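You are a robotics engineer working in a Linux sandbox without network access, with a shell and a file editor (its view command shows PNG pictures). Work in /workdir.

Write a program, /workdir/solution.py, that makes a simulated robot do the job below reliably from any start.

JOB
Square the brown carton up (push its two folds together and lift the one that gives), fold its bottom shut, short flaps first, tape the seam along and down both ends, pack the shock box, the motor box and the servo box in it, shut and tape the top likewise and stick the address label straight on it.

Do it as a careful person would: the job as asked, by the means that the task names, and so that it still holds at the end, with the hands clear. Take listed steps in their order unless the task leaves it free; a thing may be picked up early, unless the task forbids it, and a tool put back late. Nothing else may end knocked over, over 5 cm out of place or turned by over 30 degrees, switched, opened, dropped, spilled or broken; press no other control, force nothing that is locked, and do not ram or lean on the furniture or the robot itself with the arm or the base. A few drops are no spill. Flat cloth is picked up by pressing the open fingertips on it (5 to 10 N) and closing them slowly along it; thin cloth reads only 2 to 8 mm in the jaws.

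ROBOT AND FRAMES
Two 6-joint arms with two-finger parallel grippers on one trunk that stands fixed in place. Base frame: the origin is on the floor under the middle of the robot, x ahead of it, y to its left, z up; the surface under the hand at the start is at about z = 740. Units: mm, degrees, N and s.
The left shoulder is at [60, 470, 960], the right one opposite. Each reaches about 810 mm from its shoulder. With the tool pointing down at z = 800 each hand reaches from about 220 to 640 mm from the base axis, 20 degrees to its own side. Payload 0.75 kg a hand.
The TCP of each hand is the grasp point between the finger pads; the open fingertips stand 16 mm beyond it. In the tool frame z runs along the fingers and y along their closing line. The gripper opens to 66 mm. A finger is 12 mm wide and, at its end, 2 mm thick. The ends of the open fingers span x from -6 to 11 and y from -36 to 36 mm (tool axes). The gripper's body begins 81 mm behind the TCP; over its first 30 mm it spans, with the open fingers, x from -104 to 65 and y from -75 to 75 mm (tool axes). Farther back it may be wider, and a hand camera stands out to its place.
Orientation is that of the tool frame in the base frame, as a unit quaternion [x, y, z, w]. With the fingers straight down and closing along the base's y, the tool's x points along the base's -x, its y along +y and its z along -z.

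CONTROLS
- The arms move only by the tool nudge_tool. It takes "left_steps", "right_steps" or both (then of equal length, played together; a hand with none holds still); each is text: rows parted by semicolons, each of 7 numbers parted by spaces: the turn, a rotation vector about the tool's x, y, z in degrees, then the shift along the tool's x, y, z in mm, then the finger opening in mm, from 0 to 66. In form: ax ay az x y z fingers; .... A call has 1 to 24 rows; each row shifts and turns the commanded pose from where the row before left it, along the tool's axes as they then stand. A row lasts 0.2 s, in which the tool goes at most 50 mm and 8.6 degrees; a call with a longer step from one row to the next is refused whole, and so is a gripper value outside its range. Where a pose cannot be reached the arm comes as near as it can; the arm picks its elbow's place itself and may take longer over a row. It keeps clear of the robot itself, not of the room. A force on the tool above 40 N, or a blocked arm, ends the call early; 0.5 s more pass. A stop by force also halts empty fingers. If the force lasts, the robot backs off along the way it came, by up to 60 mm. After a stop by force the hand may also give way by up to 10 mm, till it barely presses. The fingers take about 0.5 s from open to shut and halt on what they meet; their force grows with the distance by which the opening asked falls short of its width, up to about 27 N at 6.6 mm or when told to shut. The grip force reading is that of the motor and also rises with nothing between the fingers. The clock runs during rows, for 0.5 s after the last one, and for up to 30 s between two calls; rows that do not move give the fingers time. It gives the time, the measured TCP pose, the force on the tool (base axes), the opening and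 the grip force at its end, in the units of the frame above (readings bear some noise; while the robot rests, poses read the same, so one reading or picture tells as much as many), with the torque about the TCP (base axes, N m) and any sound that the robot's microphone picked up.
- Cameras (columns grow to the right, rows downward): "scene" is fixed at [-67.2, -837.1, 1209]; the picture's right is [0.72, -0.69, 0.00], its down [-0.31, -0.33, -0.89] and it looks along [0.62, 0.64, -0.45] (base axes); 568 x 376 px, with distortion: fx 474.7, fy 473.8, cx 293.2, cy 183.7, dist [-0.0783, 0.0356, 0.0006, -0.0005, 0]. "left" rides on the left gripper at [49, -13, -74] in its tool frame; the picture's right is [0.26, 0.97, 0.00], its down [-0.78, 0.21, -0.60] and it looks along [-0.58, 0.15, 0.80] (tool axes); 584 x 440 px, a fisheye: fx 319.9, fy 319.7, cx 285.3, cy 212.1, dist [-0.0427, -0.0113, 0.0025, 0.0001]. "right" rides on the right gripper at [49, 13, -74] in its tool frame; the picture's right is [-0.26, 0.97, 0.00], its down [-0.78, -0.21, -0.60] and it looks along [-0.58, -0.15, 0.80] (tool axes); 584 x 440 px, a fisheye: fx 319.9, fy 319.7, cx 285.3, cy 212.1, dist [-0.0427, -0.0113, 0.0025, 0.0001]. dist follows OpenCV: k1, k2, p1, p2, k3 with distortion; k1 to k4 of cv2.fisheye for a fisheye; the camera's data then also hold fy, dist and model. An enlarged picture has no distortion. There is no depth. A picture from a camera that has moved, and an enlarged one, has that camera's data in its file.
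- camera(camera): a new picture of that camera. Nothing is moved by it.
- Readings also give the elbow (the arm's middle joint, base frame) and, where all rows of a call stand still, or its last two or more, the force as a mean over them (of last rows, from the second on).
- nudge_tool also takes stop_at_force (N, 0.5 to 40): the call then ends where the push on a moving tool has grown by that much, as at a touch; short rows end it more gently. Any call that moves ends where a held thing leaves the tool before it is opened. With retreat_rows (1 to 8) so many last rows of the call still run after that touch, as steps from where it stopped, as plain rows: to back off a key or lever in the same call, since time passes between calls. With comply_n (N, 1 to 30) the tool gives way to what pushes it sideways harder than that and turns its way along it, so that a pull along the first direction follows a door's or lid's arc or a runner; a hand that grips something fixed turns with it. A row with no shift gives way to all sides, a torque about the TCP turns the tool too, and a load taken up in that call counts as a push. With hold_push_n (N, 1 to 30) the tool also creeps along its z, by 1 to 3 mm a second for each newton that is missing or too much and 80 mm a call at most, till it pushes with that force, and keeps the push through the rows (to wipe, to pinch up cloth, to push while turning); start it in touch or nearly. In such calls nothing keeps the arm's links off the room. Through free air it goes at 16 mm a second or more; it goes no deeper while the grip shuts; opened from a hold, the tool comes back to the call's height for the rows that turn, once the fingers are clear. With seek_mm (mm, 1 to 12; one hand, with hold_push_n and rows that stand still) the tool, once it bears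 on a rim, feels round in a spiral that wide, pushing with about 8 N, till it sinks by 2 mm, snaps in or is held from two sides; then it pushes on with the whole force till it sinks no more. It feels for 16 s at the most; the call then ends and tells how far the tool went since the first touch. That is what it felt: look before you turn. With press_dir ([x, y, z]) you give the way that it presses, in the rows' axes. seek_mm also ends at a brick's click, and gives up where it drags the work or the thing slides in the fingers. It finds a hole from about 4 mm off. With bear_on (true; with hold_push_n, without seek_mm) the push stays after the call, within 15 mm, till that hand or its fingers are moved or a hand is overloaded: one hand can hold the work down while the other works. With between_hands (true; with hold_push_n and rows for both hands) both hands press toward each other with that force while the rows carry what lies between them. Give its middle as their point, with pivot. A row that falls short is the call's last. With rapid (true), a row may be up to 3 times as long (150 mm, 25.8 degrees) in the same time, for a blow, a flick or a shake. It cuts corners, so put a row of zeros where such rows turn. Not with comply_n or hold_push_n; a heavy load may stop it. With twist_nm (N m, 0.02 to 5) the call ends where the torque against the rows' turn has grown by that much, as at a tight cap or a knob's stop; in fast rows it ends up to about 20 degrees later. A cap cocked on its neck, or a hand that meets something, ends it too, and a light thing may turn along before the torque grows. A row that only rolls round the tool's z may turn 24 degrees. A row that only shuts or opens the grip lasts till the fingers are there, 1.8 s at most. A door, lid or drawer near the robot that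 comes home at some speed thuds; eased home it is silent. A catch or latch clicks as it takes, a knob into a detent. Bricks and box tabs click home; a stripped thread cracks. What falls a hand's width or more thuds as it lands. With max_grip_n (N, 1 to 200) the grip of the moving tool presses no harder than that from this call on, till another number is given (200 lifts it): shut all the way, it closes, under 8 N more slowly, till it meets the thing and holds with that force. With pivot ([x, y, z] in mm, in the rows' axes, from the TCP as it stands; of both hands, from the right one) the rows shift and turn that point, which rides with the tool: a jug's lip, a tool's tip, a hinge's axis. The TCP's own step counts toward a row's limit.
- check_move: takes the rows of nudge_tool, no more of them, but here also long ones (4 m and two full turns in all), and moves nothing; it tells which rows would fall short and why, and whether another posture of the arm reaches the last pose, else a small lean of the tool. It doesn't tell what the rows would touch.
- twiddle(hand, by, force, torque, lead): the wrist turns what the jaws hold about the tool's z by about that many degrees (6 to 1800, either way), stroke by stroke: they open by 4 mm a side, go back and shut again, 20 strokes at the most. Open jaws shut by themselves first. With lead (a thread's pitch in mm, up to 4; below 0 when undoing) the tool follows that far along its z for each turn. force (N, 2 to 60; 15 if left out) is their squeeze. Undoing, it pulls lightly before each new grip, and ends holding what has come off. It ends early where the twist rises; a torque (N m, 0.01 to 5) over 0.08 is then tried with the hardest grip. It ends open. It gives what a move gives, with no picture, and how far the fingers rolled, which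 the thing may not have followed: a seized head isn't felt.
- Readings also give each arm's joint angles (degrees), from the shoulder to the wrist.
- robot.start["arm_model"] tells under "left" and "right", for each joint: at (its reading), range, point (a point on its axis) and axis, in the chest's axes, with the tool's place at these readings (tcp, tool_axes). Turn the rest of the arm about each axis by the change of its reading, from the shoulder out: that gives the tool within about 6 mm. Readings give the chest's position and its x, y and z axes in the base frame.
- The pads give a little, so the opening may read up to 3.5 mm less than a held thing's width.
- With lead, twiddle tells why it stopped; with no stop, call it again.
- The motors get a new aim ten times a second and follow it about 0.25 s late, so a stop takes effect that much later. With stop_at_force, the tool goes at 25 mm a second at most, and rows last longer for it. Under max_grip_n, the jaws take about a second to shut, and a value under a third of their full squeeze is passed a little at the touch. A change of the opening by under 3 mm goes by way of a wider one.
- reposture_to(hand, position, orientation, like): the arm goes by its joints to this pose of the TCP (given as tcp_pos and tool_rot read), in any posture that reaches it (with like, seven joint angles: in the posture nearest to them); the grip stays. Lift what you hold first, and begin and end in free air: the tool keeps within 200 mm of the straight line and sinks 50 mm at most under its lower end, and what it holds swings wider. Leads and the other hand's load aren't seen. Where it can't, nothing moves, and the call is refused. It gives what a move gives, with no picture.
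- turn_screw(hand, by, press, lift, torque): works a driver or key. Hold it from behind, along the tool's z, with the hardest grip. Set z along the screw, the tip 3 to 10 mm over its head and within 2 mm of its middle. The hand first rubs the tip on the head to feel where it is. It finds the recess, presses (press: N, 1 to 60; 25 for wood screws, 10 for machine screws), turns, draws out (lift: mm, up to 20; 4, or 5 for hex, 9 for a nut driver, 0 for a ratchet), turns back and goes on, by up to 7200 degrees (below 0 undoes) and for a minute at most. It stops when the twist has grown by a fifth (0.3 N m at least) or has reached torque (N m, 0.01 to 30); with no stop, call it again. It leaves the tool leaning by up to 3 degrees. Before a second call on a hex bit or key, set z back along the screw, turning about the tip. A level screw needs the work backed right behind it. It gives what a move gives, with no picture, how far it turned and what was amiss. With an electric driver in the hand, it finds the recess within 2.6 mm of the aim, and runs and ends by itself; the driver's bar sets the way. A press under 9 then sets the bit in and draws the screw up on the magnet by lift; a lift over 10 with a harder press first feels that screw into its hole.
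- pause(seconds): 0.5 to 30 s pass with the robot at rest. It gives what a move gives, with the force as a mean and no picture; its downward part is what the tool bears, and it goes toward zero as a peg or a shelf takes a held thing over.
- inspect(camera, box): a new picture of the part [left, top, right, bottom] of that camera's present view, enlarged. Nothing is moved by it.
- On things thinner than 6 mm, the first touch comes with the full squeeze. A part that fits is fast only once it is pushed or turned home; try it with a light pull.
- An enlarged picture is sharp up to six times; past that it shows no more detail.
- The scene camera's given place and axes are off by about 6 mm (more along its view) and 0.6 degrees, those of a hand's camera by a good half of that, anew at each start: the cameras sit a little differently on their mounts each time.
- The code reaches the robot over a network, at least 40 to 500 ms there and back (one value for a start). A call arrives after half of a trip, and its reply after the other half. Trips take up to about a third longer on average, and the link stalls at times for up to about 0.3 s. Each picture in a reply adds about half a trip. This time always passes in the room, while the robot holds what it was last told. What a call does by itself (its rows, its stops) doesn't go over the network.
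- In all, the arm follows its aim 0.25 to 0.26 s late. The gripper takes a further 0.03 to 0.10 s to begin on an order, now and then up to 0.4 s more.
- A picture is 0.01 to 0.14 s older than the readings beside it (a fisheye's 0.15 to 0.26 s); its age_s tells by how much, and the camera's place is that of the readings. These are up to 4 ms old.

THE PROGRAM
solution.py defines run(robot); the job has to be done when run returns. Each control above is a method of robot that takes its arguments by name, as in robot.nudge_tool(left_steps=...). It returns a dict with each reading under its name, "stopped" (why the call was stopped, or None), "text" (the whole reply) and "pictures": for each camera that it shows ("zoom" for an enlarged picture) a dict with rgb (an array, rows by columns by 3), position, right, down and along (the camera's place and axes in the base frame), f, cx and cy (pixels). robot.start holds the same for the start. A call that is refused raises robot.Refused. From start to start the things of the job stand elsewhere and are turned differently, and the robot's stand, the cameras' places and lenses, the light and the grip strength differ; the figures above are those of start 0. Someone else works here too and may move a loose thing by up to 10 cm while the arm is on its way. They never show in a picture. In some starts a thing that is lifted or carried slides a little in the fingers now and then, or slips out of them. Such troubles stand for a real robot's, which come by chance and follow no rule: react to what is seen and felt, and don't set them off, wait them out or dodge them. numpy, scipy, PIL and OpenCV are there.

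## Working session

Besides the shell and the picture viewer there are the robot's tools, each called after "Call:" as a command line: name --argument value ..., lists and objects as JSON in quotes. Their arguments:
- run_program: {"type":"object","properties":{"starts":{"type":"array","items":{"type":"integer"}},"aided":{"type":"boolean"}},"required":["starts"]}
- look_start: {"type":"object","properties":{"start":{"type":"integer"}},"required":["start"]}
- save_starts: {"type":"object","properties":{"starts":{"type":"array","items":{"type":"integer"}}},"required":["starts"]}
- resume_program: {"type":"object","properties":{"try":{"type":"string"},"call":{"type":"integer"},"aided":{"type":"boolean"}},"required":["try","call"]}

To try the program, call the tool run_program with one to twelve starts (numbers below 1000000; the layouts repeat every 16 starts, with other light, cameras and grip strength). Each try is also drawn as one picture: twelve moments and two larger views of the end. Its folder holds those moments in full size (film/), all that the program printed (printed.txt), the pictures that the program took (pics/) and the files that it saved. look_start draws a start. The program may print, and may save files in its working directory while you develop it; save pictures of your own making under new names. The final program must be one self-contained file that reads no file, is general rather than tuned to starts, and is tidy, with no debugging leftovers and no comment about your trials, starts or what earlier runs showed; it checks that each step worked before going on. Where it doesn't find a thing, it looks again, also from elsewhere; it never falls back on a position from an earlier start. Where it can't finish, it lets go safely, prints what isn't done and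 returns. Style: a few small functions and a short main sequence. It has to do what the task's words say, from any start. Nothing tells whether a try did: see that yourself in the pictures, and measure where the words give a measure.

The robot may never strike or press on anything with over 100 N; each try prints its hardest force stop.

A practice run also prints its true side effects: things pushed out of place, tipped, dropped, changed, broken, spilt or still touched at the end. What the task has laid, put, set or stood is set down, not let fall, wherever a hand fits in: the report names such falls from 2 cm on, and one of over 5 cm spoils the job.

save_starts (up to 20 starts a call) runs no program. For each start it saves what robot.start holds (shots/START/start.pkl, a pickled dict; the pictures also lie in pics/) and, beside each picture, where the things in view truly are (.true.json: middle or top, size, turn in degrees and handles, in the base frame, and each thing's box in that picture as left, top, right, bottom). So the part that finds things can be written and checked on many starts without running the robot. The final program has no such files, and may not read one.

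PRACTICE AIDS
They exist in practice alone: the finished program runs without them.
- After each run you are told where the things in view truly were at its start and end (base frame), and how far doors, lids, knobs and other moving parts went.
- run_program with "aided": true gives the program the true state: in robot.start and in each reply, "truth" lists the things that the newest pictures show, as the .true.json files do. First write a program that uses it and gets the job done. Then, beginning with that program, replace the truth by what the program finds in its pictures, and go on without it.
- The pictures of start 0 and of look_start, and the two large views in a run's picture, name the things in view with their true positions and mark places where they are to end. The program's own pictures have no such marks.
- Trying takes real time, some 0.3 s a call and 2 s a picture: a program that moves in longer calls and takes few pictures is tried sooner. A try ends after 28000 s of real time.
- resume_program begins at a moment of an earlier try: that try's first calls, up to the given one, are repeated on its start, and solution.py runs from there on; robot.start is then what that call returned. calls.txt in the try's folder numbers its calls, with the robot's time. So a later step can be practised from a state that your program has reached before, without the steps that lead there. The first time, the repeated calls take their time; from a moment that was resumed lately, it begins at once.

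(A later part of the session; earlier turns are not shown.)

```bash
cd /workdir; sed -n 1,400p src/job.py
```

```text
# ---------------------------------------------------------------- the bench

GUN_WEIGHT = 4
NEAR, FAR = 1, -1    # its long sides, and their places among its flaps
TRUNK = 178, 0, 840    # just off the upper front edge of the robot's trunk
# The room that things take, as the opposite corners of blocks.
BULK = {"tape gun": [((-65, -12, -50), (65, 12, 45)), ((72, -24, -50), (174, 78, 57)), ((160, -45, -50), (250, 15, 54))],
        "address label": [((-57, -40, -50), (0, 40, 76)), ((-34, -60, -50), (86, 60, 76))],
        "open carton": [((-160, -75, -150), (160, 75, 55)), ((-108, -143, -150), (108, 90, 60))],
        **{name: [((-a / 2, -b / 2, -50), (a / 2, b / 2, c + 6))] for name, (_, a, b, c) in BOXES.items()}}
# For the first look round, by the left and the right hand: a place on the table, how to point, and from how far.
SURVEY = [(((400, 130), (-45, 0, 0), 430), ((500, -500), (0, 0, 0), 400)),
          (((540, 80), (-15, 40, -90), 380), ((440, -270), (20, 0, 0), 430)),
          (((400, 130), (-20, 20, 0), 330), ((520, -250), (0, 40, -90), 330)),
          (((540, 90), (-10, 35, 90), 350), ((440, -270), (50, 20, -170), 430)),
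          (((440, -200), (-60, 25, 0), 430), ((520, -80), (50, 25, 0), 430)),
          (((440, -200), (-64, 50, 90), 430), ((440, -270), (90, 20, 0), 430)),
          (((420, -150), (-76, 55, 180), 430), ((440, -270), (95, 45, 90), 430))]


def gripper(gap):
    """Points on the hand's rail, camera, motor, wrist and finger roots."""
    return np.vstack([block((-35, 17), range(-75, 76, 25), (-112, -88)), block((62,), (-24, 24), (-106, -82)),
                      block((-107,), (-22, 22), (-148, -108)), block((-30, 30), (-30, 30), (-240, -170)),
                      block((-30, 30), np.linspace(-1, 1, 5) * (24 + gap / 2), (-66,))])


def sight(arm, target, R, distance, lean=1.0):
    """The pose from which the hand's camera has target between the fingertips or, with less lean, ahead of them."""
    camera = np.array([46, 13 * arm.signs[0], -90])
    return Pose(target + R @ (distance * unit(camera * (lean, lean, 1)) - camera), R, 66)


class Bench(Rig):
    """Keeps track of where things are. The carton's frame has x along the seam, to the left, and y toward the robot."""

    def __init__(self, robot):
        super().__init__(robot)
        self.places, self.views, self.tried, self.seam_aside = {}, [], 0, 0
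        self.free = self.arms    # the arms that need not hold the flaps shut
        self.gun_home = self.gun_grip = self.work = self.carton = self.flaps = None

    def clearance(self, points, but=None):
        least = 1000
        for name in BULK.keys() & self.places.keys() - {but}:
            inside = self.places[name].inverse().at(points)
            least = min(least, *(np.maximum(low - inside, inside - high).max(1).min() for low, high in BULK[name]))
        return least

    def merit(self, arm, path):
        points = np.vstack([pose.at(gripper(pose.gap or 0)) for pose in path])
        return min(arm.ease(path), self.clearance(points), (points - TRUNK)[:, ::2].max(1).min(), points[:, 2].min() - TABLE, 14)

    def choose(self, arm, paths, enough=14):
        """The first of paths that is clear enough of the joints' ends and of the things around, or else the best."""
        rated = []
        for path in paths:
            rated.append((path, self.merit(arm, path)))
            if rated[-1][1] >= enough:
                break
        return best(rated)[0]

    def see(self, *arms):
        self.wait(0.5)
        self.views = [View(self.robot.camera(camera=arm.name)["pictures"][arm.name], arm) for arm in arms]
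        return self.views

    def look_round(self):
        views = []
        for pair in SURVEY:
            self.travel({arm: [sight(arm, (*place, TABLE), pointing(*way), distance) + Y * (0, 30, -30, 15)[self.tried]]
                         for arm, (place, way, distance) in zip(self.arms, pair)})
            views += self.see(*self.arms)
        return views

    def survey(self):
        """Calibrate the arms, find the things, and pick a place for the carton where each hand reaches one end."""
        views = self.look_round()
        require(calibrate(self.arms, views, find_flat(views[1::2])[0]) < 1.5, "the hands' views do not agree")
        for name, finder in FINDERS.items():
            numbers, quality = finder(views)
            require(quality > 0.15, f"the {name} is not in sight")
            self.places[name] = placed(*numbers)
        label, gun = self.places["address label"].p, self.places["tape gun"].p
        y = max(min(label[1] - 200, *(self.places[name].p[1] - 280 for name in BOXES), -225), min(gun[1] + 268, -211), -278)
        self.work = placed(np.clip(label[0] - 145, 360, 375), y, 116 + max(y + 250, 0) / 8)

    def find(self, name, arm, roll=0):
        """Look at a thing afresh, from above, and from elsewhere if need be."""
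        last, fits = self.places[name], []
        for swing, more, near in ((0, 0, last.p), (25, 90, last.p), (-25, 90, None)):
            target = last.at((60, 10, 30) if name == "tape gun" else (0, 0, 30))
            aim, distance = heading(target - arm.shoulder) + swing, more + (300 if name in BOXES else 380)
            self.travel({arm: self.choose(arm, ([sight(arm, target, pointing(aim + skew, tilt, roll), distance, 0.7)]
                                                for tilt in range(roll // 9, 70, 10) for skew in (0, 20, -20)))})
            fits.append(FINDERS[name](self.see(arm), near))
            numbers, quality = best(fits)
            if quality > (0.35 if swing else 0.55):
                self.places[name] = placed(*numbers)
                return self.places[name]
        raise Failed(f"the {name} is not in sight")

    def end(self, arm, carton=None):
        """The middle of the upper crease at the arm's end of the carton, with x pointing inward."""
        return (carton or self.carton) @ Pose(R=turn(Z, 180 * (arm is self.left))) @ Pose(-104 * X)

    def locate(self, *arms, enough=0.5):
        """Look at the standing carton from its ends, and measure its place, its skew and its flaps."""
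        arms, height = arms or self.arms, round(self.carton.p[2] - TABLE)
        guess = np.array([*self.carton.p[:2], self.carton.yaw, 0, *self.flaps])
        spread = (30, 30, 15, 4 if len(arms) > 1 else 1, 15, 15, 15, 15)
        for distance, shifts, least in ((420, (0,), enough), (520, (0, 70, -70), 0.8 * enough)):
            self.travel({arm: self.choose(arm, ([sight(arm, self.carton.p, self.end(arm).R @ pointing(skew, tilt, 180), distance, 0.8)]
                                                for tilt in (66, 74, 58) for skew in (0, -15, 15, -30, -45))) for arm in arms})
            views = self.see(*arms)
            numbers, quality = best(fit(views, lambda n: standing_carton(n, height), guess + np.r_[x, y, np.zeros(6)], spread, 60)
                                    for x in shifts for y in shifts)
            if quality > least:
                self.carton, self.flaps = placed(*numbers[:3], TABLE + height), numbers[4:]
                return
        raise Failed("the carton does not stand as it should")

    def amber(self, spots):
        """How strong the colour is at these spots, given from the carton's left end: 0.4 on card, twice that on tape."""
        view = self.views[0]
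        return np.median(view.sample(view.strength, self.end(self.left).at(spots)[None]))

    def shows_tape(self, view, x, z):
        """Whether the carton's middle line, so far from the end in view and so high, differs from the card beside it."""
        middle, sides = (np.median(view.sample(view.rgb, self.end(view.arm).at(block((x,), y, (z - 2, z, z + 2)))[None])[0], 0)
                         for y in ((-8, -4, 0, 4, 8), (-55, -45, 45, 55)))
        return abs(np.log((middle + 4) / (sides + 4))).max() > 0.09

    def park(self, arm):
        side = arm.signs[0]
        self.travel({arm: [Pose((340, -60 - 440 * side, 1020), pointing(10 * side - 15, 20), 66)]})

    def let_go(self, arm):
        """Lower what the hand holds till it rests, open the fingers and draw back."""
        with contextlib.suppress(Failed):
            if arm.goal.gap == 0 and arm.pose.gap > 1.5:
                self.set_down(arm, TABLE + 12)
        with contextlib.suppress(Failed):
            self.grip(arm, min(max(arm.pose.gap, 0) + 12, 66), max_grip_n=200)
            outs = [arm.goal + (Z * 20 - arm.goal.R[:, 2] * back) for back in (45, 15, -10)]
            ways = [[out, out + Z * rise + unit(arm.shoulder - out.p) * pull] for rise in (120, 70, 20) for pull in (0, 35) for out in outs]
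            self.move({arm: max(ways, key=lambda way: self.merit(arm, way[1:]) + min(arm.ease(way), 0) * 5 + way[1].p[2] / 10)}, 15)
        self.agree(arm)

    def attempt(self, step, *details):
        """Do a step; when it fails, get the hands clear, look again and begin it anew. Tells whether it got done."""
        for self.tried in range(4):
            try:
                if self.tried and self.carton:
                    self.locate(*self.free)
                step(self, *details)
                return True
            except (Failed, self.robot.Refused) as why:
                print("Trouble:", why)
                for arm in self.free:
                    self.let_go(arm)
        return False


# ---------------------------------------------------------------- squaring the carton up

def pressing(bench, arm, sheet, spots):
    """A pose in which the fingertips, as wide apart as can be, press on one of these spots of the flat carton."""
    return bench.choose(arm, ([Pose(spot, pointing(heading(spot - arm.shoulder) + skew, tilt), gap)] for gap in (66, 24)
                              for spot in sheet.at(spots) for tilt in (0, 20, 32, 41, 47) for skew in (0, 20, -20)), 5)[0]


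def slide_into_reach(bench):
    """Drag the flat carton to where the right hand gets at its near edge and the left hand at its left fold."""
    arm = bench.right
    rim = np.vstack([block(range(-126, 127, 42), (-181, 181), (0,)), block((-126, 126), (-135, 135), (0,))])

    def room(*places):
        points = np.vstack([place.at(rim) for place in places])
        return min(bench.clearance(points), 270 - abs(points[:, 0] - 430).max(), 20)

    def swung(place, aside):
        """Dragged at one side, it turns about a point toward the other."""
        pivot = Pose(-0.85 * aside * Y)
        return [place @ pivot @ Pose(R=turn(Z, (goal.yaw - place.yaw) * part)) @ pivot.inverse() for part in (0, 0.5, 1)]

    goal = max((placed(455, y, -3) for y in range(-180, -340, -10)), key=room)
    for _ in range(7):
        sheet = bench.find("flat carton", arm)
        arrived = abs(sheet.p - goal.p).max() < 15
        if abs(sheet.yaw - goal.yaw) > (8 if arrived else 25):
            (shift, aside), _ = best(((shift, aside), min(room(*swung(sheet + shift, aside)), 5) - np.linalg.norm(shift) / 10)
                                     for shift in block(range(-90, 91, 30), range(-90, 91, 30), (0,)) for aside in (-130, 130))
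            aside, way = (-10, [sheet, sheet + shift]) if shift.any() else (aside, swung(sheet, aside))
        elif not arrived:
            corners = placed(sheet.p[0], goal.p[1], goal.yaw), placed(goal.p[0], sheet.p[1], goal.yaw)
            aside, way = -10, [sheet, max(sheet.toward(goal, 0.5), *corners, key=room), goal]
        else:
            return sheet
        hand = sheet.inverse() @ pressing(bench, arm, sheet, [(0, aside, 10)])
        path = [place @ hand for place in way]
        bench.travel({arm: [path[0] + Z * 70] + path})
        bench.move({arm: path[0]}, 12)
        for here, there in zip(path, path[1:]):
            bench.move({arm: [here] * 3 + [there] * 2}, 8, 3, {arm: 3.5 * unit(there.p - here.p) - 7 * Z})
        bench.move({arm: [arm.goal, arm.goal + Z * 70]}, 20)
        bench.places["flat carton"] = way[-1]
    raise Failed("the flat carton does not slide")


def pinch_upper_flap(bench):
    """Hook the upper of the near flaps up with a fingertip, then pinch it by its crease. Returns the left fold."""
    left, right = bench.arms
    sheet = slide_into_reach(bench)
    hold = pressing(bench, left, sheet, [(-20, 70, 9), (-70, 80, 9), (-70, 110, 9), (-75, 130, 9), (-75, 150, 9)])

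    def at_edge(x, z):
        return sheet @ Pose((x, -68, z), pointing(0, 52, -90)) @ Pose(35 * Y * np.sign(pointing(0, 52, -90)[2, 1]), gap=66)

    def on_flap(out, angle, tilt, gap):
        return sheet @ Pose((-51 - out * cos(angle), -68, 10.5 + out * sin(angle)), pointing(0, tilt, -90), gap)

    raised = sheet @ Pose((-60, 110, 260), turn(X, -108) @ pointing(0, 80, -90))
    bench.travel({left: [hold + Z * 90, hold], right: [at_edge(-142, 100), at_edge(-142, 0), on_flap(70, 58, 36, 0), raised]})
    bench.move({left: hold, right: at_edge(-142, 14)}, 14)
    bench.move({left: [hold] * 5, right: at_edge(-142, 7)}, 3, push={left: -18 * Z})
    bench.set_down(right, at_edge(0, -9).p[2], 3)
    height = (right.pose.p - at_edge(0, 0).p)[2] + (3, 6, 2, 12)[bench.tried]
    bench.move({right: [at_edge(-142, height), at_edge(-120, height)]}, 4)
    bench.grip(right, 0)
    bench.check_hold(right, 1, 7.5, "flap")
    bench.move({right: [on_flap(68, 18, 52, 0), on_flap(67, 30, 48, 0), on_flap(66, 45, 42, 0), on_flap(66, 62, 33, 0)]}, 6)
    bench.wait(3)
    bench.check_hold(right, 1, 4.5, "flap")
    bench.grip(right, 24)
    bench.move({right: [on_flap(55, 55, 40, 24), on_flap(35, 42, 48, 24), on_flap(15, 45, 50, 20)]}, 6)
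    bench.grip(right, 0)
    bench.check_hold(right, 1, 4.5, "flap")
    bench.move({left: [hold, hold + Z * 70, hold + (-80, 200, 200)]}, 25)
    return sheet @ Pose(182 * Y, turn(Z, 2))


def square_up(bench):
    """Stand the flat carton on one fold and push the other toward it till the tube opens, then stand it on end."""
    arm = bench.right
    bench.park(bench.left)
    fold = pinch_upper_flap(bench)

    def holding(foot, raised, opened, slant):
        across, normal = turn(X, opened - raised) @ -Y, turn(X, opened - raised) @ Z
        ahead = X * cos(slant) - normal * sin(slant)
        return fold @ Pose(foot + turn(X, -raised) @ Y * -152 + across * 98 - X * 51 - ahead * 15, axes(ahead, across))

    foot = np.array([0, -150, 3])
    bench.move({arm: [holding(foot * k / 8 + Z * min(24, 14 * k), 2 + 13.5 * k, 2, max(10, 40 - 6 * k)) for k in range(1, 9)]}, 25, 6)
    bench.move({arm: [holding(foot, 110 + 0.35 * a, a, max(10, a - 124)) for a in (2, 20, 45, 75, 105, 130, 144)]}, 10, 4)
    bench.wait(7)
    bench.move({arm: [holding(foot, 152, 120, 15), holding(foot, 142, 90, 15), holding(foot + Z * 60, 130, 90, 15)]}, 20)
    bench.check_hold(arm, 1, 4.5, "carton")
    stand, hand = placed(*bench.work.p[:2], 105), Pose((7, -80, 71), axes(-Z * cos(10) + Y * sin(10), -X))
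    way = [Pose(stand.p + (1.9 * a - 66, 0.2 * a - 18, 125 * cos(a) + 75 * sin(a) + 55 + a * 0.15), turn(Z, 105 - a / 6) @ turn(X, -a)) @ hand
           for a in (90, 70, 50, 30, 15, 0)]
    bench.move({arm: way}, 20)
    bench.move({arm: [stand @ Pose((0, near, 125 + up)) @ hand for near, up in ((62, 38), (35, 24), (0, 6))]}, 8)    # it hangs aslant
    bench.set_down(arm, TABLE + 185)
    bench.check_hold(arm, 1, 4.5, "carton")
    bench.grip(arm, 40)
    bench.move({arm: Pose(arm.goal.p + stand.R @ (0, -26, 70), stand.R @ axes(-Z * cos(6) - Y * sin(6), -X))}, 12)
    bench.carton, bench.flaps = stand + Z * UPSIDE_DOWN, np.array([0, 0, 0, -15.0])
    bench.locate()


# ---------------------------------------------------------------- flaps

def fork(side, angle, gap, tilt, along):
    """From an end of the carton: the fingers on both faces of a long flap that is folded in by angle."""
    return Pose((0, 75 * side, 3.5), turn(X, angle * side)) @ Pose((along, 0, 52), pointing(0, tilt, 180), gap)


def on_short(angle, out):
    """From an end of the carton: a point on the outer face of the short flap."""
    return turn(Y, angle) @ (-4, 0, out)


def fold_short_flaps(bench):
    """Fold both short flaps in, and crease each well past shut so that it stays down."""
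    left, right = bench.arms
    bench.locate()
    if np.linalg.norm(bench.end(left).p[:2] - bench.end(left, bench.work).p[:2]) > 55:
        fetch_carton(bench)
    carton, ends = bench.carton, {arm: bench.end(arm) for arm in bench.arms}

    def poke(arm, angle, out, tilt):
        return Pose(ends[arm].at(on_short(angle, out)) - carton.R @ Y * 12, carton.R @ turn(X, -10) @ pointing(0, tilt, 90), 0)

    def backing(out, z):
        return ends[left] @ Pose((-3 - out, 12, z), pointing(-12, 48, 180), 0)

    start = -72 if carton.p[2] == TABLE + UPRIGHT else -36
    arc = (start + 20, 150), (start, 100), (start, 62), (start / 2, 60), (0, 60), (30, 58), (60, 55), (92, 52)
    paths = {left: bench.choose(left, ([ends[left] @ Pose(on_short(*spot), pointing(skew, tilt, 180), 0) for spot in arc]
                                       for tilt in (50, 58, 66) for skew in (-12, -22))),
             right: [poke(right, *spot, 52 - max(0, spot[0] - 80)) for spot in arc]}
    bench.travel(paths)
    bench.move({arm: path[1:3] for arm, path in paths.items()}, 20)
    bench.move({arm: path[3:5] for arm, path in paths.items()}, 10)
    bench.move({arm: path[5:] for arm, path in paths.items()}, 8, push={left: -7 * Z, right: -5 * Z})
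    bench.move({right: [poke(right, 110, 50, 30), poke(right, 130, 48, 15), poke(right, 152, 45, 0)]}, 8, push={right: carton.R @ (-5, 0, -5)})
    bench.wait(8)
    bench.move({right: [poke(right, 110, 50, 10), poke(right, 70, 60, 10)]}, 15)
    bench.move({left: [left.goal + Z * 50] + [Pose(backing(*spot).p, left.goal.R) for spot in ((30, 40), (20, -35), (0, -35))]}, 15)
    bench.move({right: [right.goal + Z * 45, poke(left, 30, 70, 40)]})
    bench.move({right: [poke(left, *spot) for spot in ((60, 56, 38), (92, 52, 34), (110, 50, 30), (130, 48, 30), (146, 45, 25))]},
               8, push={right: carton.R @ (5, 0, -5)})
    bench.wait(8)
    bench.move({right: [poke(left, 110, 50, 30), poke(left, 70, 60, 35), poke(left, 45, 140, 35)],
                left: Pose(backing(60, 10).p, left.goal.R)}, 15)
    bench.flaps[::2] = 90
    bench.locate()
    for view, arm in zip(bench.views, (right, left)):
        upright = bench.end(arm).at(block((0,), range(-45, 46, 5), range(40, 66, 5)))
        require(view.sample(view.mask("card"), upright[None]).mean() < 0.85, "a short flap has sprung back")


def pinch_long_flap(bench, side, yaw, angle, tilts=(70, 62, 78), along=30):
    """Pinch a long flap and bring the carton to its place by it. Returns the ways to roll it in by angle and to let go."""
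    arm, start = bench.right, bench.flaps[side]
    placed_anew = placed(*bench.work.p[:2], yaw, bench.carton.p[2])
    here, there = bench.end(arm), bench.end(arm, placed_anew)

    def way(tilt):
        path = [here @ fork(side, start, (66 if start < 20 else 40) * part, tilt, along) for part in (1, 0.75, 0.5, 0.3, 0.15, 0, 0)]
        path += [here @ fork(side, start * part, 0, tilt, along) for part in (0.7, 0.35, 0)]
        path += [there @ fork(side, angle * part, 0, tilt, along) for part in (0, 0.25, 0.5, 0.75, 1, 0.8)]
        path += [there @ fork(side, angle * 0.75, 18, tilt, along) @ Pose(-back * Z, gap=18) for back in (0, 68)]
        return [path[0] + (Z * up - path[0].R[:, 2] * 62) for up in (50, 0)] + path

    path = bench.choose(arm, map(way, tilts))
    bench.travel({arm: path})
    bench.move({arm: path[1:9]}, 18)
    bench.check_hold(arm, 1, 6, "flap")
    bench.move({arm: path[9:13]}, 8, 4)
    bench.carton, bench.flaps[side] = placed_anew, 0
    return path[13:17], path[17:]


def pinch_from_above(bench, yaw, angle):
    return pinch_long_flap(bench, NEAR, yaw, angle, (20, 28, 12), 160)


def fetch_carton(bench):
    """Bring the open carton back to its place."""
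    bench.move({bench.right: pinch_from_above(bench, 110, 0)[1]}, 12)
    bench.locate()


def bend_long_flap(bench, side, yaw):
    """Roll a long flap nearly shut and let its crease set. Returns the way to let go."""
    roll, release = pinch_long_flap(bench, side, yaw, 76)
    bench.move({bench.right: roll}, 8, 5, {bench.right: -4 * Z})
    bench.wait(6)
    bench.check_hold(bench.right, 1, 8, "flap")
    bench.flaps[side] = 76
    return release


def straddle_seam(bench, aside=0):
    """Lay the left hand's fingers lightly on both long flaps. Returns the pose that presses them shut."""
    arm = bench.left
    spots = (-40, aside, 100), (32, aside, 75), (43, aside, 48), (46, 0, 27), (51, 0, 11)
    path = bench.choose(arm, ([bench.end(arm) @ Pose(spot, pointing(0, tilt), 62) for spot in spots] for tilt in (48, 54, 60, 65)))
    bench.travel({arm: path})
    bench.move({arm: path[1]})
    bench.move({arm: path[2:4]}, 6, push={arm: bench.carton.R @ (-1, 0, -4)})
    return path[4]


def hold_seam(bench, pose):
    bench.move({bench.left: pose}, 6, push={bench.left: bench.carton.R @ (-3, 0, -16)})
    bench.flaps[:] = 90
    bench.locate(bench.right)
    require(min(bench.flaps) > 45, "a long flap has sprung back")
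    bench.free = [bench.right]


def fold_long_flaps(bench):
    """Fold the long flaps, and leave the left hand holding them down."""
    left, right = bench.arms
    if bench.flaps[NEAR] < 30:
        bench.move({right: bend_long_flap(bench, NEAR, 100)}, 12, 5)
        bench.flaps[NEAR] = 42
        bench.locate()
    if bench.flaps[FAR] < 38:
        release = bend_long_flap(bench, FAR, bench.work.yaw)
        bench.locate(left)
        shut = straddle_seam(bench, -16)
        bench.move({right: release}, 10, 5)
    else:
        shut = straddle_seam(bench)
    hold_seam(bench, shut)
```

```bash
cd /workdir; sed -n 400,790p src/job.py
```

```text
    hold_seam(bench, shut)


def spread_short_flaps(bench):
    """Bend the short flaps outward, each hand pulling against the other, to make room for packing."""
    def hook(angle, out, gap, tilt, roll):
        return Pose(turn(Y, angle) @ Z * out, pointing(0, tilt, roll)) @ Pose(-np.sign(roll) * gap / 2 * Y, gap=gap)

    arc = (10, 150, 66), (22, 65, 66), (0, 58, 66), (-25, 55, 50), (-50, 54, 30), (-80, 53, 30), (-40, 54, 30), (-20, 110, 30)
    paths = {arm: bench.choose(arm, ([bench.end(arm) @ hook(*spot, tilt, roll) for spot in arc]
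                                     for tilt in (45, 38, 55) for roll in (90, -90))) for arm in bench.arms}
    bench.travel(paths)
    bench.move({arm: path[1:6] for arm, path in paths.items()}, 9)
    bench.wait(7)
    bench.move({arm: path[6:] for arm, path in paths.items()}, 12)
    bench.flaps[::2] = -44
    bench.locate()
    require(max(bench.flaps[::2]) < -20, "a short flap has sprung back")


def spread_long_flaps(bench):
    """Bend the far flap outward with the left fingertips while the right hand holds the carton by the near one."""
    left, right = bench.arms
    roll, _ = pinch_from_above(bench, bench.work.yaw, -22)
    arc = (20, 130), (30, 60), (4, 56), (0, 56), (-15, 56), (-30, 56), (-60, 55), (-85, 53), (-102, 52), (-45, 56), (-20, 130)
    path = bench.choose(left, ([bench.end(left) @ Pose((45, 75, 3.5) + turn(X, angle) @ Z * out, pointing(0, tilt, spin), 0)
                                for angle, out in arc] for tilt in (48, 40, 58, 66) for spin in (180, 0)))
    toward = bench.carton.R @ Y
    down = {left: -2 * toward - 6 * Z, right: toward - 5 * Z}
    bench.travel({left: path})
    bench.move({left: path[1:3], right: right.goal}, 8, push={right: -4 * Z})
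    bench.move({left: path[3:6], right: roll[1]}, 5, 3, {left: -5 * toward, right: 4 * toward - 4 * Z}, build=1.5)
    bench.move({left: path[6:9], right: roll[3]}, 7, 3, down, build=1)
    bench.wait(7)
    bench.move({left: path[9], right: roll[1]}, 12)
    bench.grip(right, 18)
    bench.move({left: path[10], right: right.goal @ Pose(-68 * Z)}, 12)
    bench.flaps[1::2] = -9, -28
    bench.locate()
    require(bench.flaps[FAR] < -38, "the far flap has sprung back")


# ---------------------------------------------------------------- taping

def gun_grip(droop, along=0, aside=0):
    """The hand on the gun's handle, in the gun's frame. The gun may droop between the pads, and slide."""
    return Pose((42 + along, 0, aside - 15.7), turn(Y, -droop)) @ Pose((3, 0, -1.3), pointing(0, 0, 180), 0)


def rolling(bench, *spots):
    """Hand poses that put the roller so far along the seam and so high above it, with the gun leaning so much."""
    seam = bench.carton @ Pose((0, bench.seam_aside, 8 if bench.carton.p[2] > TABLE + ON_ITS_SIDE else 4.5))
    return [seam @ Pose((along, 0, up), turn(Y, lean) @ axes(Y, -Z)) @ Pose(-ROLLER) @ bench.gun_grip for along, up, lean in spots]


def roll_gun(bench, speed, ahead, down, *spots, aside=0):
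    """Move the roller through spots, pushing ahead and down while the left hand pushes back. Returns what is heard."""
    left, right = bench.arms
    R, bench.sounds = bench.carton.R, ""
    path = [pose + R @ Y * (aside - 0.4 * abs(ahead)) for pose in rolling(bench, *spots)]    # pushing makes it veer
    push = {right: R @ (ahead, 0, GUN_WEIGHT - down), left: R @ (-0.55 * ahead, 0, -20)}
    bench.move({right: path, left: left.goal}, speed, 4, push, build=0.5)
    return bench.sounds


def raising_gun(bench, place, droop):
    """The hand's way as it raises the gun's handle, from flat on the table to droop, and then lifts the gun."""
    head, grip = place.at((240, 0, 0)), place @ Pose(29 * Z) @ gun_grip(0)
    spots = [head + turn(place.R @ Y, angle) @ (grip.p - head) for angle in np.linspace(0, droop, 5)]
    spots.append(grip.p + Z * 250)
    return bench.choose(bench.right, ([Pose(grip.p + turn(Z, skew) @ (spot - grip.p), turn(Z, skew) @ grip.R) for spot in spots]
                                      for skew in (0, 7, -7)))


def take_gun(bench):
    """Pick the gun up, hang it before the carton's right end and measure how it sits in the hand."""
    left, right = bench.arms
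    place = bench.find("tape gun", right, 180)
    bench.gun_home = bench.gun_home or place + Y * np.clip(bench.work.p[1] - 270 - place.p[1], -20, 0)
    path = raising_gun(bench, place, 36)
    bench.travel({right: [path[0].opened(55) + Z * 150] + path})
    bench.move({right: path[0]}, 15)
    bench.grip(right, 0, max_grip_n=12)
    bench.check_hold(right, 12, 26, "tape gun")
    bench.move({right: path[:5]}, 10)
    bench.grip(right, 0, max_grip_n=200)
    bench.move({right: path[5]}, 14, push={right: GUN_WEIGHT * Z})
    numbers = (40, 0, 0)
    bench.gun_grip = gun_grip(*numbers)
    for arm, parts in ((right, GUN_SIDE), (left, GUN_FRONT)):
        path = rolling(bench, (-155, 50, -10), (-140, -56, -10), (0, 12, -15), (128, 0, 65), (110, -45, 65))
        bench.travel({right: path}, 25, 6, {right: GUN_WEIGHT * Z})
        numbers, quality = fit(bench.see(arm), lambda n: tape_gun(right.pose @ gun_grip(*n).inverse(), parts), numbers, (15, 8, 5), 100)
        bench.gun_grip = gun_grip(*numbers)
        require(quality > 0.1 and numbers[1] > -20 and numbers[2] < 8, "the tape gun has slipped in the fingers")
    bench.check_hold(right, 12, 26, "tape gun")
    right.point = bench.gun_grip.inverse().at(ROLLER)
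    aside, contrast = find_seam(bench.views[0], bench.carton)
    if contrast > 0.095:    # else tape hides it already
        bench.seam_aside = aside


def tape_right_end(bench):
    """Roll the tape up the right end. It rips off the roll aloud as long as it takes."""
    roll_gun(bench, 15, 0, 0, (-150, 45, -10))
    for force, aside in ((8.5, 0), (10.5, 4), (10.5, -4)):
        roll_gun(bench, 12, 0, 0, (-145, 0, -10), (-145, -54, -10), (-124, -54, -10), aside=aside - 3)
        roll_gun(bench, 4, force, -1, *[(-120, -54, -10)] * 17, (-120, -34, -10), aside=aside)
        if "rip" in roll_gun(bench, 4, force, -1, (-120, 2, -10), aside=aside).split("snap")[-1]:
            return
        roll_gun(bench, 12, 0, 0, (-150, 2, -10), (-215, 30, -10))
    raise Failed("the tape does not take on the right end")


def tape_lid(bench):
    """Roll the tape along the seam; half way, the left hand moves off it to the side."""
    left, right = bench.arms
    roll_gun(bench, 2, 4, -1, (-120, 16, -10), (-120, 27, -10))
    roll_gun(bench, 3, 0, 0, (-96, 27, -14))
    roll_gun(bench, 4, 0.5, 7.5, *[(-99, 10, -16)] * 10, (-78, 10, -16), aside=2)
    require((right.goal.p - right.pose.p) @ bench.carton.R @ X < 8, "the roller has slipped off the edge")
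    require("rip" in roll_gun(bench, 6, 1, 7.5, (0, 10, -15)), "the tape does not take on the seam")
    aside = bench.choose(left, ([bench.end(left) @ Pose((inward, 58, up), pointing(-22, tilt)) @ Pose(33 * Y, gap=66) for up in (31, 9)]
                                for inward in (54, 46, 38, 30) for tilt in (50, 56, 62)), 8)
    bench.free = bench.arms
    bench.move({left: [left.goal + Z * 22, aside[0]]}, 10)
    bench.move({left: aside[1]}, 8, push={left: -16 * Z})
    roll_gun(bench, 6, 2, 7, (25, 10, -5), *[(50 + 12.5 * k, 10, 5 + 10 * k) for k in range(5)], aside=2)


def tape_left_end(bench):
    """Roll the tape down the left end, and tip the blade in to cut it."""
    arm = bench.right
    steep = next((lean for lean in (65, 61, 57) if arm.stretch(rolling(bench, (134, 10, lean))[0]) < 592), 53)
    roll_gun(bench, 4, 0, 3, (129, 10, steep - 5))
    for up in (-6, -13, -20):
        roll_gun(bench, 4, 0, 0, (132, up + 7, steep), (132, up, steep))
        sounds = roll_gun(bench, 3, -8, 0, *[(118, up, steep)] * 6, (117, -34, steep))
        lag = (arm.pose.at(arm.point) - arm.goal.at(arm.point)) @ bench.carton.R
        if lag[2] < 14:    # else the roller sits on the edge
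            break
    wall = np.clip(124 + lag[0], 106, 117)
    sounds += roll_gun(bench, 3, -8, 0, (wall, -34, steep), (wall, -48, steep))
    require("rip" in sounds, "the tape does not take on the left end")
    for up, lean in ((-44, 43), (-34, 40), (-24, 36), (-36, 26)):
        if "rip" in sounds.split("snap")[-1]:
            sounds += roll_gun(bench, 5, -6, 0, (wall + 2, up, lean))


def withdraw_gun(bench):
    """Take the roller off the carton and back to its right end, by a way that passes the left hand."""
    arm = bench.right
    along, _, up = bench.carton.inverse().at(arm.goal.at(arm.point))
    way = [(150, up + 9, 24), (150, 45, 12), (0, 60, 0)] if along > 60 else [(along - 25, up + 9, -10)]
    roll_gun(bench, 6, 0, 0, way[0])
    roll_gun(bench, 20, 0, 0, *way[1:], (-180, 80, -10))


def put_gun_back(bench):
    arm = bench.right
    arm.point = np.zeros(3)
    for rise in (0, 60, 60):
        if arm.goal.gap == 0 and arm.pose.gap > 12:
            with contextlib.suppress(Failed):
                path = raising_gun(bench, bench.gun_home + Z * max(bench.gun_grip.p[2] + 12, 0), 45)[::-1]
                bench.move({arm: arm.goal + Z * rise}, 10, push={arm: GUN_WEIGHT * Z})
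                bench.travel({arm: path}, 25, 6, {arm: GUN_WEIGHT * Z})
                bench.move({arm: path[1:]}, 10)
                bench.grip(arm, 55)
                bench.places["tape gun"] = bench.gun_home
                bench.move({arm: arm.goal + Z * 200})


def tape_seam(bench):
    """Tape the seam while the left hand holds it shut, lay the gun back however that went, and look at the tape."""
    left = bench.left
    if left in bench.free:
        hold_seam(bench, straddle_seam(bench))
    with contextlib.ExitStack() as afterwards:
        afterwards.callback(put_gun_back, bench)
        take_gun(bench)
        afterwards.callback(withdraw_gun, bench)
        tape_right_end(bench)
        tape_lid(bench)
        tape_left_end(bench)
    bench.move({left: [left.goal] * 2 + [left.goal + (-5, 12, 30), left.goal + (-30, 70, 100)]}, 15)
    bench.locate()
    spots = [(bench.views[0], x, 6) for x in range(20, 200, 40)] + [(view, -4, z) for view in bench.views for z in (-10, -20, -31)]
    require(all(bench.shows_tape(*spot) for spot in spots), "the tape has a gap")


# ---------------------------------------------------------------- turning over, packing, labelling

def roll_quarter(bench, near, low, high):
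    """Lift the carton between the fingertips, as on an axle, so that its weight swings it round by a quarter turn.

    The axle lies so much nearer than the carton's middle, at the height low before the turn and high after it."""
    start, top = bench.carton @ Pose((0, near, TABLE - bench.carton.p[2])), np.hypot(low, high) + 14
    spots = [(start, out, z) for out, z in [(50, 210), (30, low + 30), (22, low)] + [(7, low)] * 5]
    spots += [(bench.work, out, z) for out, z in [(7, top)] * 6 + [(7, high), (22, high + 3), (35, high + 70)]]
    holds = (47, 0), (58, 180), (38, 0), (52, 180), (58, 0), (65, 180)    # tilts and rolls at which the pads touch
    paths = {arm: bench.choose(arm, ([bench.end(arm, place) @ Pose((-out, 0, z), turn(X, lean) @ pointing(0, *hold), 0) for place, out, z in spots]
                                     for lean in (0, 20, -20, 40, -40) for hold in holds), 10) for arm in bench.arms}
    bench.travel(paths)
    bench.move({arm: path[1:3] for arm, path in paths.items()}, 15)
    bench.move({arm: path[3] for arm, path in paths.items()}, 5)
    bench.move({arm: path[4:-2] for arm, path in paths.items()}, 5, push={arm: bench.end(arm).R @ X * 8 for arm in paths})
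    bench.move({arm: [arm.goal] * 3 + path[-2:] for arm, path in paths.items()}, 12)
    bench.carton = bench.work + Z * (bench.carton.p[2] - TABLE)


def count_quarters(bench, expected):
    """Locate the carton, and tell how many quarter turns it has made from where the tape shows on its end."""
    for _ in range(3):
        bench.carton = placed(*bench.carton.p[:2], bench.carton.yaw, TABLE + STANCES[expected])
        bench.flaps[:] = 90 * (expected < 2)
        bench.locate(enough=0.3)
        patch = block((-5,), (-10, 0, 10), range(45, 71, 5))
        shown = np.argmax([bench.amber(Pose(Z * (83 - STANCES[expected]), turn(X, -90 * k)).at(patch)) for k in range(3)])
        if shown == expected:
            return shown
        expected = shown
    raise Failed("it does not show which way up the carton is")


def turn_over(bench):
    quarters = count_quarters(bench, 1) if bench.tried else 0
    for k, grip in enumerate([(42, 110, 119), (3, 77, 91)][quarters:], quarters + 1):
        roll_quarter(bench, *grip)
        require(count_quarters(bench, k) == k, "the carton has not turned with the hands")


def at_box(bench, arm, name, place, tilts=(4, 10, 16)):
    """The way down to a box, with the fingers across it."""
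    place = place @ Pose(R=turn(Z, 180 * (place.R[:, 0] @ (place.p - arm.shoulder) < 0)))
    return bench.choose(arm, ([place @ Pose((8 * (arm is bench.right), 0, 15), pointing(0, tilt)) @ Pose(-up * Z, gap=BOXES[name][2] + 18)
                               for up in (90, 0)] for tilt in tilts))


def take_box(bench, arm, name, path):
    require(arm.ease(path[:2]) > -3, f"the {name} is out of reach")
    bench.travel({arm: path})
    bench.move({arm: path[1]}, 14)
    bench.grip(arm, 0)
    bench.check_hold(arm, 18, 50, name)
    bench.move({arm: arm.goal @ Pose(-60 * Z)}, 15)
    bench.check_hold(arm, 18, 50, name)


def draw_clear(bench, arm, name):
    """Move a box that has just been lifted out from under the carton's flaps, if it lies so near."""
    _, length, width, _ = BOXES[name]
    rim = bench.places[name].at(block(np.linspace(-length, length, 5) / 2, (-width / 2, width / 2), (100,)))
    shift, _ = best((shift, min(bench.clearance(rim + shift, name), bench.merit(arm, [arm.goal + shift]) + 8, 8) - np.linalg.norm(shift) / 10)
                    for shift in block(range(-60, 61, 20), range(-60, 61, 20), (0,)))
    if shift.any():
        bench.move({arm: arm.goal + shift}, 10)


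def bring_box_nearer(bench, name):
    """The left hand sets a box down on a free spot that the right hand reaches."""
    left, right = bench.arms
    _, length, width, _ = BOXES[name]
    bench.park(right)
    place = bench.find(name, left)
    room = block(np.linspace(-length / 2, length / 2, 5), (-width / 2 - 20, 0, width / 2 + 20), (0,))

    def merit(spot):
        return min(bench.clearance(spot.at(room), name), bench.merit(right, at_box(bench, right, name, spot)))

    spots = [placed(x, y, yaw) for y in range(-50, 90, 20) for x in range(330, 480, 20) for yaw in (-60, -90, -30)]
    spots = [spot for spot in spots if bench.clearance(spot.at(room), name) > 0 and np.hypot(*(spot.p - right.shoulder)[:2]) < 635]
    require(spots, f"there is no room to hand the {name} over")
    spot = max(spots, key=merit)
    path = bench.choose(left, (at_box(bench, left, name, place, [tilt]) + at_box(bench, left, name, spot, [tilt]) for tilt in (12, 20, 28)))
    take_box(bench, left, name, path)
    bench.move({left: [path[3] @ Pose(-up * Z) for up in (60, 0)]}, 16)
    bench.grip(left, width + 18)
    bench.places[name] = spot
    bench.move({left: path[2]})


def shows_inside(bench, name, along):
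    """Whether a look into the carton shows that box."""
    arm = bench.right
    bench.travel({arm: [bench.carton @ Pose((along / 2, 45, 150), pointing(-90, -12), 66)]})
    view, = bench.see(arm)
    floor = bench.carton.at(block(range(-90, 91, 10), range(-60, 61, 10), (-70,)))
    return view.sample(view.mask(BOXES[name][0]), floor[None]).sum() > 4


def pack(bench, name, along, lean):
    """Put a box in the carton, so far along it, with the hand leaning away from the nearer end."""
    arm, width = bench.right, BOXES[name][2]
    if bench.tried and shows_inside(bench, name, along):
        return
    bench.places["open carton"] = bench.carton
    if bench.merit(arm, at_box(bench, arm, name, bench.places[name])) < 5:
        bring_box_nearer(bench, name)
    bench.locate()
    bench.park(bench.left)
    take_box(bench, arm, name, at_box(bench, arm, name, bench.find(name, arm)))
    draw_clear(bench, arm, name)
    spots = (0, 215, 0), (0.8 * along, 130, lean), (along, 70, lean), (along, 17 + width / 2 * sin(abs(lean)), lean)
    way = [bench.carton @ Pose((x, -8, z - UPRIGHT), turn(Y, slant) @ pointing(-90, 4)) for x, z, slant in spots]
    bench.move({arm: [arm.goal @ Pose(-80 * Z), (arm.goal @ Pose(-145 * Z)).toward(way[0], 0.2), way[0]]}, 25)
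    bench.move({arm: way}, 12, 4)
    bench.check_hold(arm, 18, 50, name)
    bench.grip(arm, width + 9)
    bench.move({arm: way[::-1]}, 20)
    require(shows_inside(bench, name, along), f"the {name} is not in the carton")
    del bench.places[name], bench.places["open carton"]


def stick_label(bench):
    """The left hand peels the label off by its overhang and lays it along the carton; the right presses it down."""
    left, right = bench.arms
    bench.park(right)
    feeder, top = bench.find("address label", left), bench.end(left) @ Pose((100, 18, 7))
    peel = (-100, 100, 40), (-85, 0, 40), (-47, 0, 40), (-47, 0, 20), (-47, 0, 0), (-47, 0, 0), (-44, 30, 0), (-35, 70, 0), (-35, 150, 0)
    lay = (-28, 120, 0), (-28, 55, 0), (-36, 40, 3), (-43, 20, 7), (-46, 5, 10)
    path = bench.choose(left, ([feeder @ Pose((x, 0, 75 + z), pointing(skew, 77, roll), gap) for x, z, gap in peel]
                               + [top @ Pose((x, 0, z), turn(Y, dip) @ pointing(skew, 77, roll), 0) for x, z, dip in lay]
                               for skew in (0, -20, 20, -32) for roll in (90, -90)))

    def dab(x, up):
        return top @ Pose((x, 0, up), pointing(180, 35), 30)

    def press(*places):
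        for x in places:
            bench.move({right: [right.goal + Z * 15, dab(x, 15)]}, 12)
            bench.move({right: dab(x, 0)}, 5, push={right: -6 * Z})

    bench.travel({left: path})
    bench.move({left: path[1]})
    bench.move({left: path[2:9]}, 8)
    bench.travel({left: path[9:]}, 20)
    bench.travel({right: [sight(right, top.p, top.R @ pointing(180, 50, 180), 340, 0.8)]})
    numbers, quality = fit(bench.see(right), lambda n: hanging_label(top @ Pose((-28, 0, 117)), n), (-10, 0, 0, 20, 30), (6, 6, 8, 20, 20), 20)
    askew = numbers[2] if quality > 0.5 and abs(numbers[2]) > 4 else 0
    bench.move({left: [Pose(pose.p, turn(Z, -askew) @ pose.R) for pose in path[10:]]}, 6)
    bench.travel({right: [dab(90, 70), dab(-48, 0)]})
    press(45, 10)
    bench.grip(left, 8)
    bench.move({left: left.goal + top.R @ (-40, 0, 3)}, 5)
    bench.move({left: left.goal + top.R @ (-60, 0, 80)})
    press(-20, -48)
    bench.move({right: [right.goal + Z * 20, dab(40, 120)]}, 15)
    bench.locate()
    numbers, quality = find_label(bench.views, top.p, top.p[2] - TABLE)
    require(quality > 0.3 and np.linalg.norm(numbers[:2] - top.p[:2]) < 45, "the label is not on the carton")
    if abs(wrap(numbers[2] - top.yaw, 180)) > 8:
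        print("Not done: the label is not straight")


# ---------------------------------------------------------------- the job

STEPS = [("find the things", Bench.survey),
         ("square the carton up", square_up),
         ("fold the bottom's short flaps", fold_short_flaps),
         ("fold the bottom's long flaps", fold_long_flaps),
         ("tape the bottom", tape_seam),
         ("turn the carton over", turn_over),
         ("spread the top's short flaps", spread_short_flaps),
         ("spread the top's long flaps", spread_long_flaps),
         ("pack the shock box", pack, "shock box", -60, 12),
         ("pack the motor box", pack, "motor box", -6, 0),
         ("pack the servo box", pack, "servo box", 59, -12),
         ("fold the top's short flaps", fold_short_flaps),
         ("fold the top's long flaps", fold_long_flaps),
         ("tape the top", tape_seam),
         ("stick the label on", stick_label)]


def run(robot):
    bench = Bench(robot)
    for k, (_, *step) in enumerate(STEPS):
        if not bench.attempt(*step):
            bench.let_go(bench.left)
            print("Not done:", "; ".join(name for name, *_ in STEPS[k:]))
            return
    print("The carton is packed, taped and labelled.")
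```

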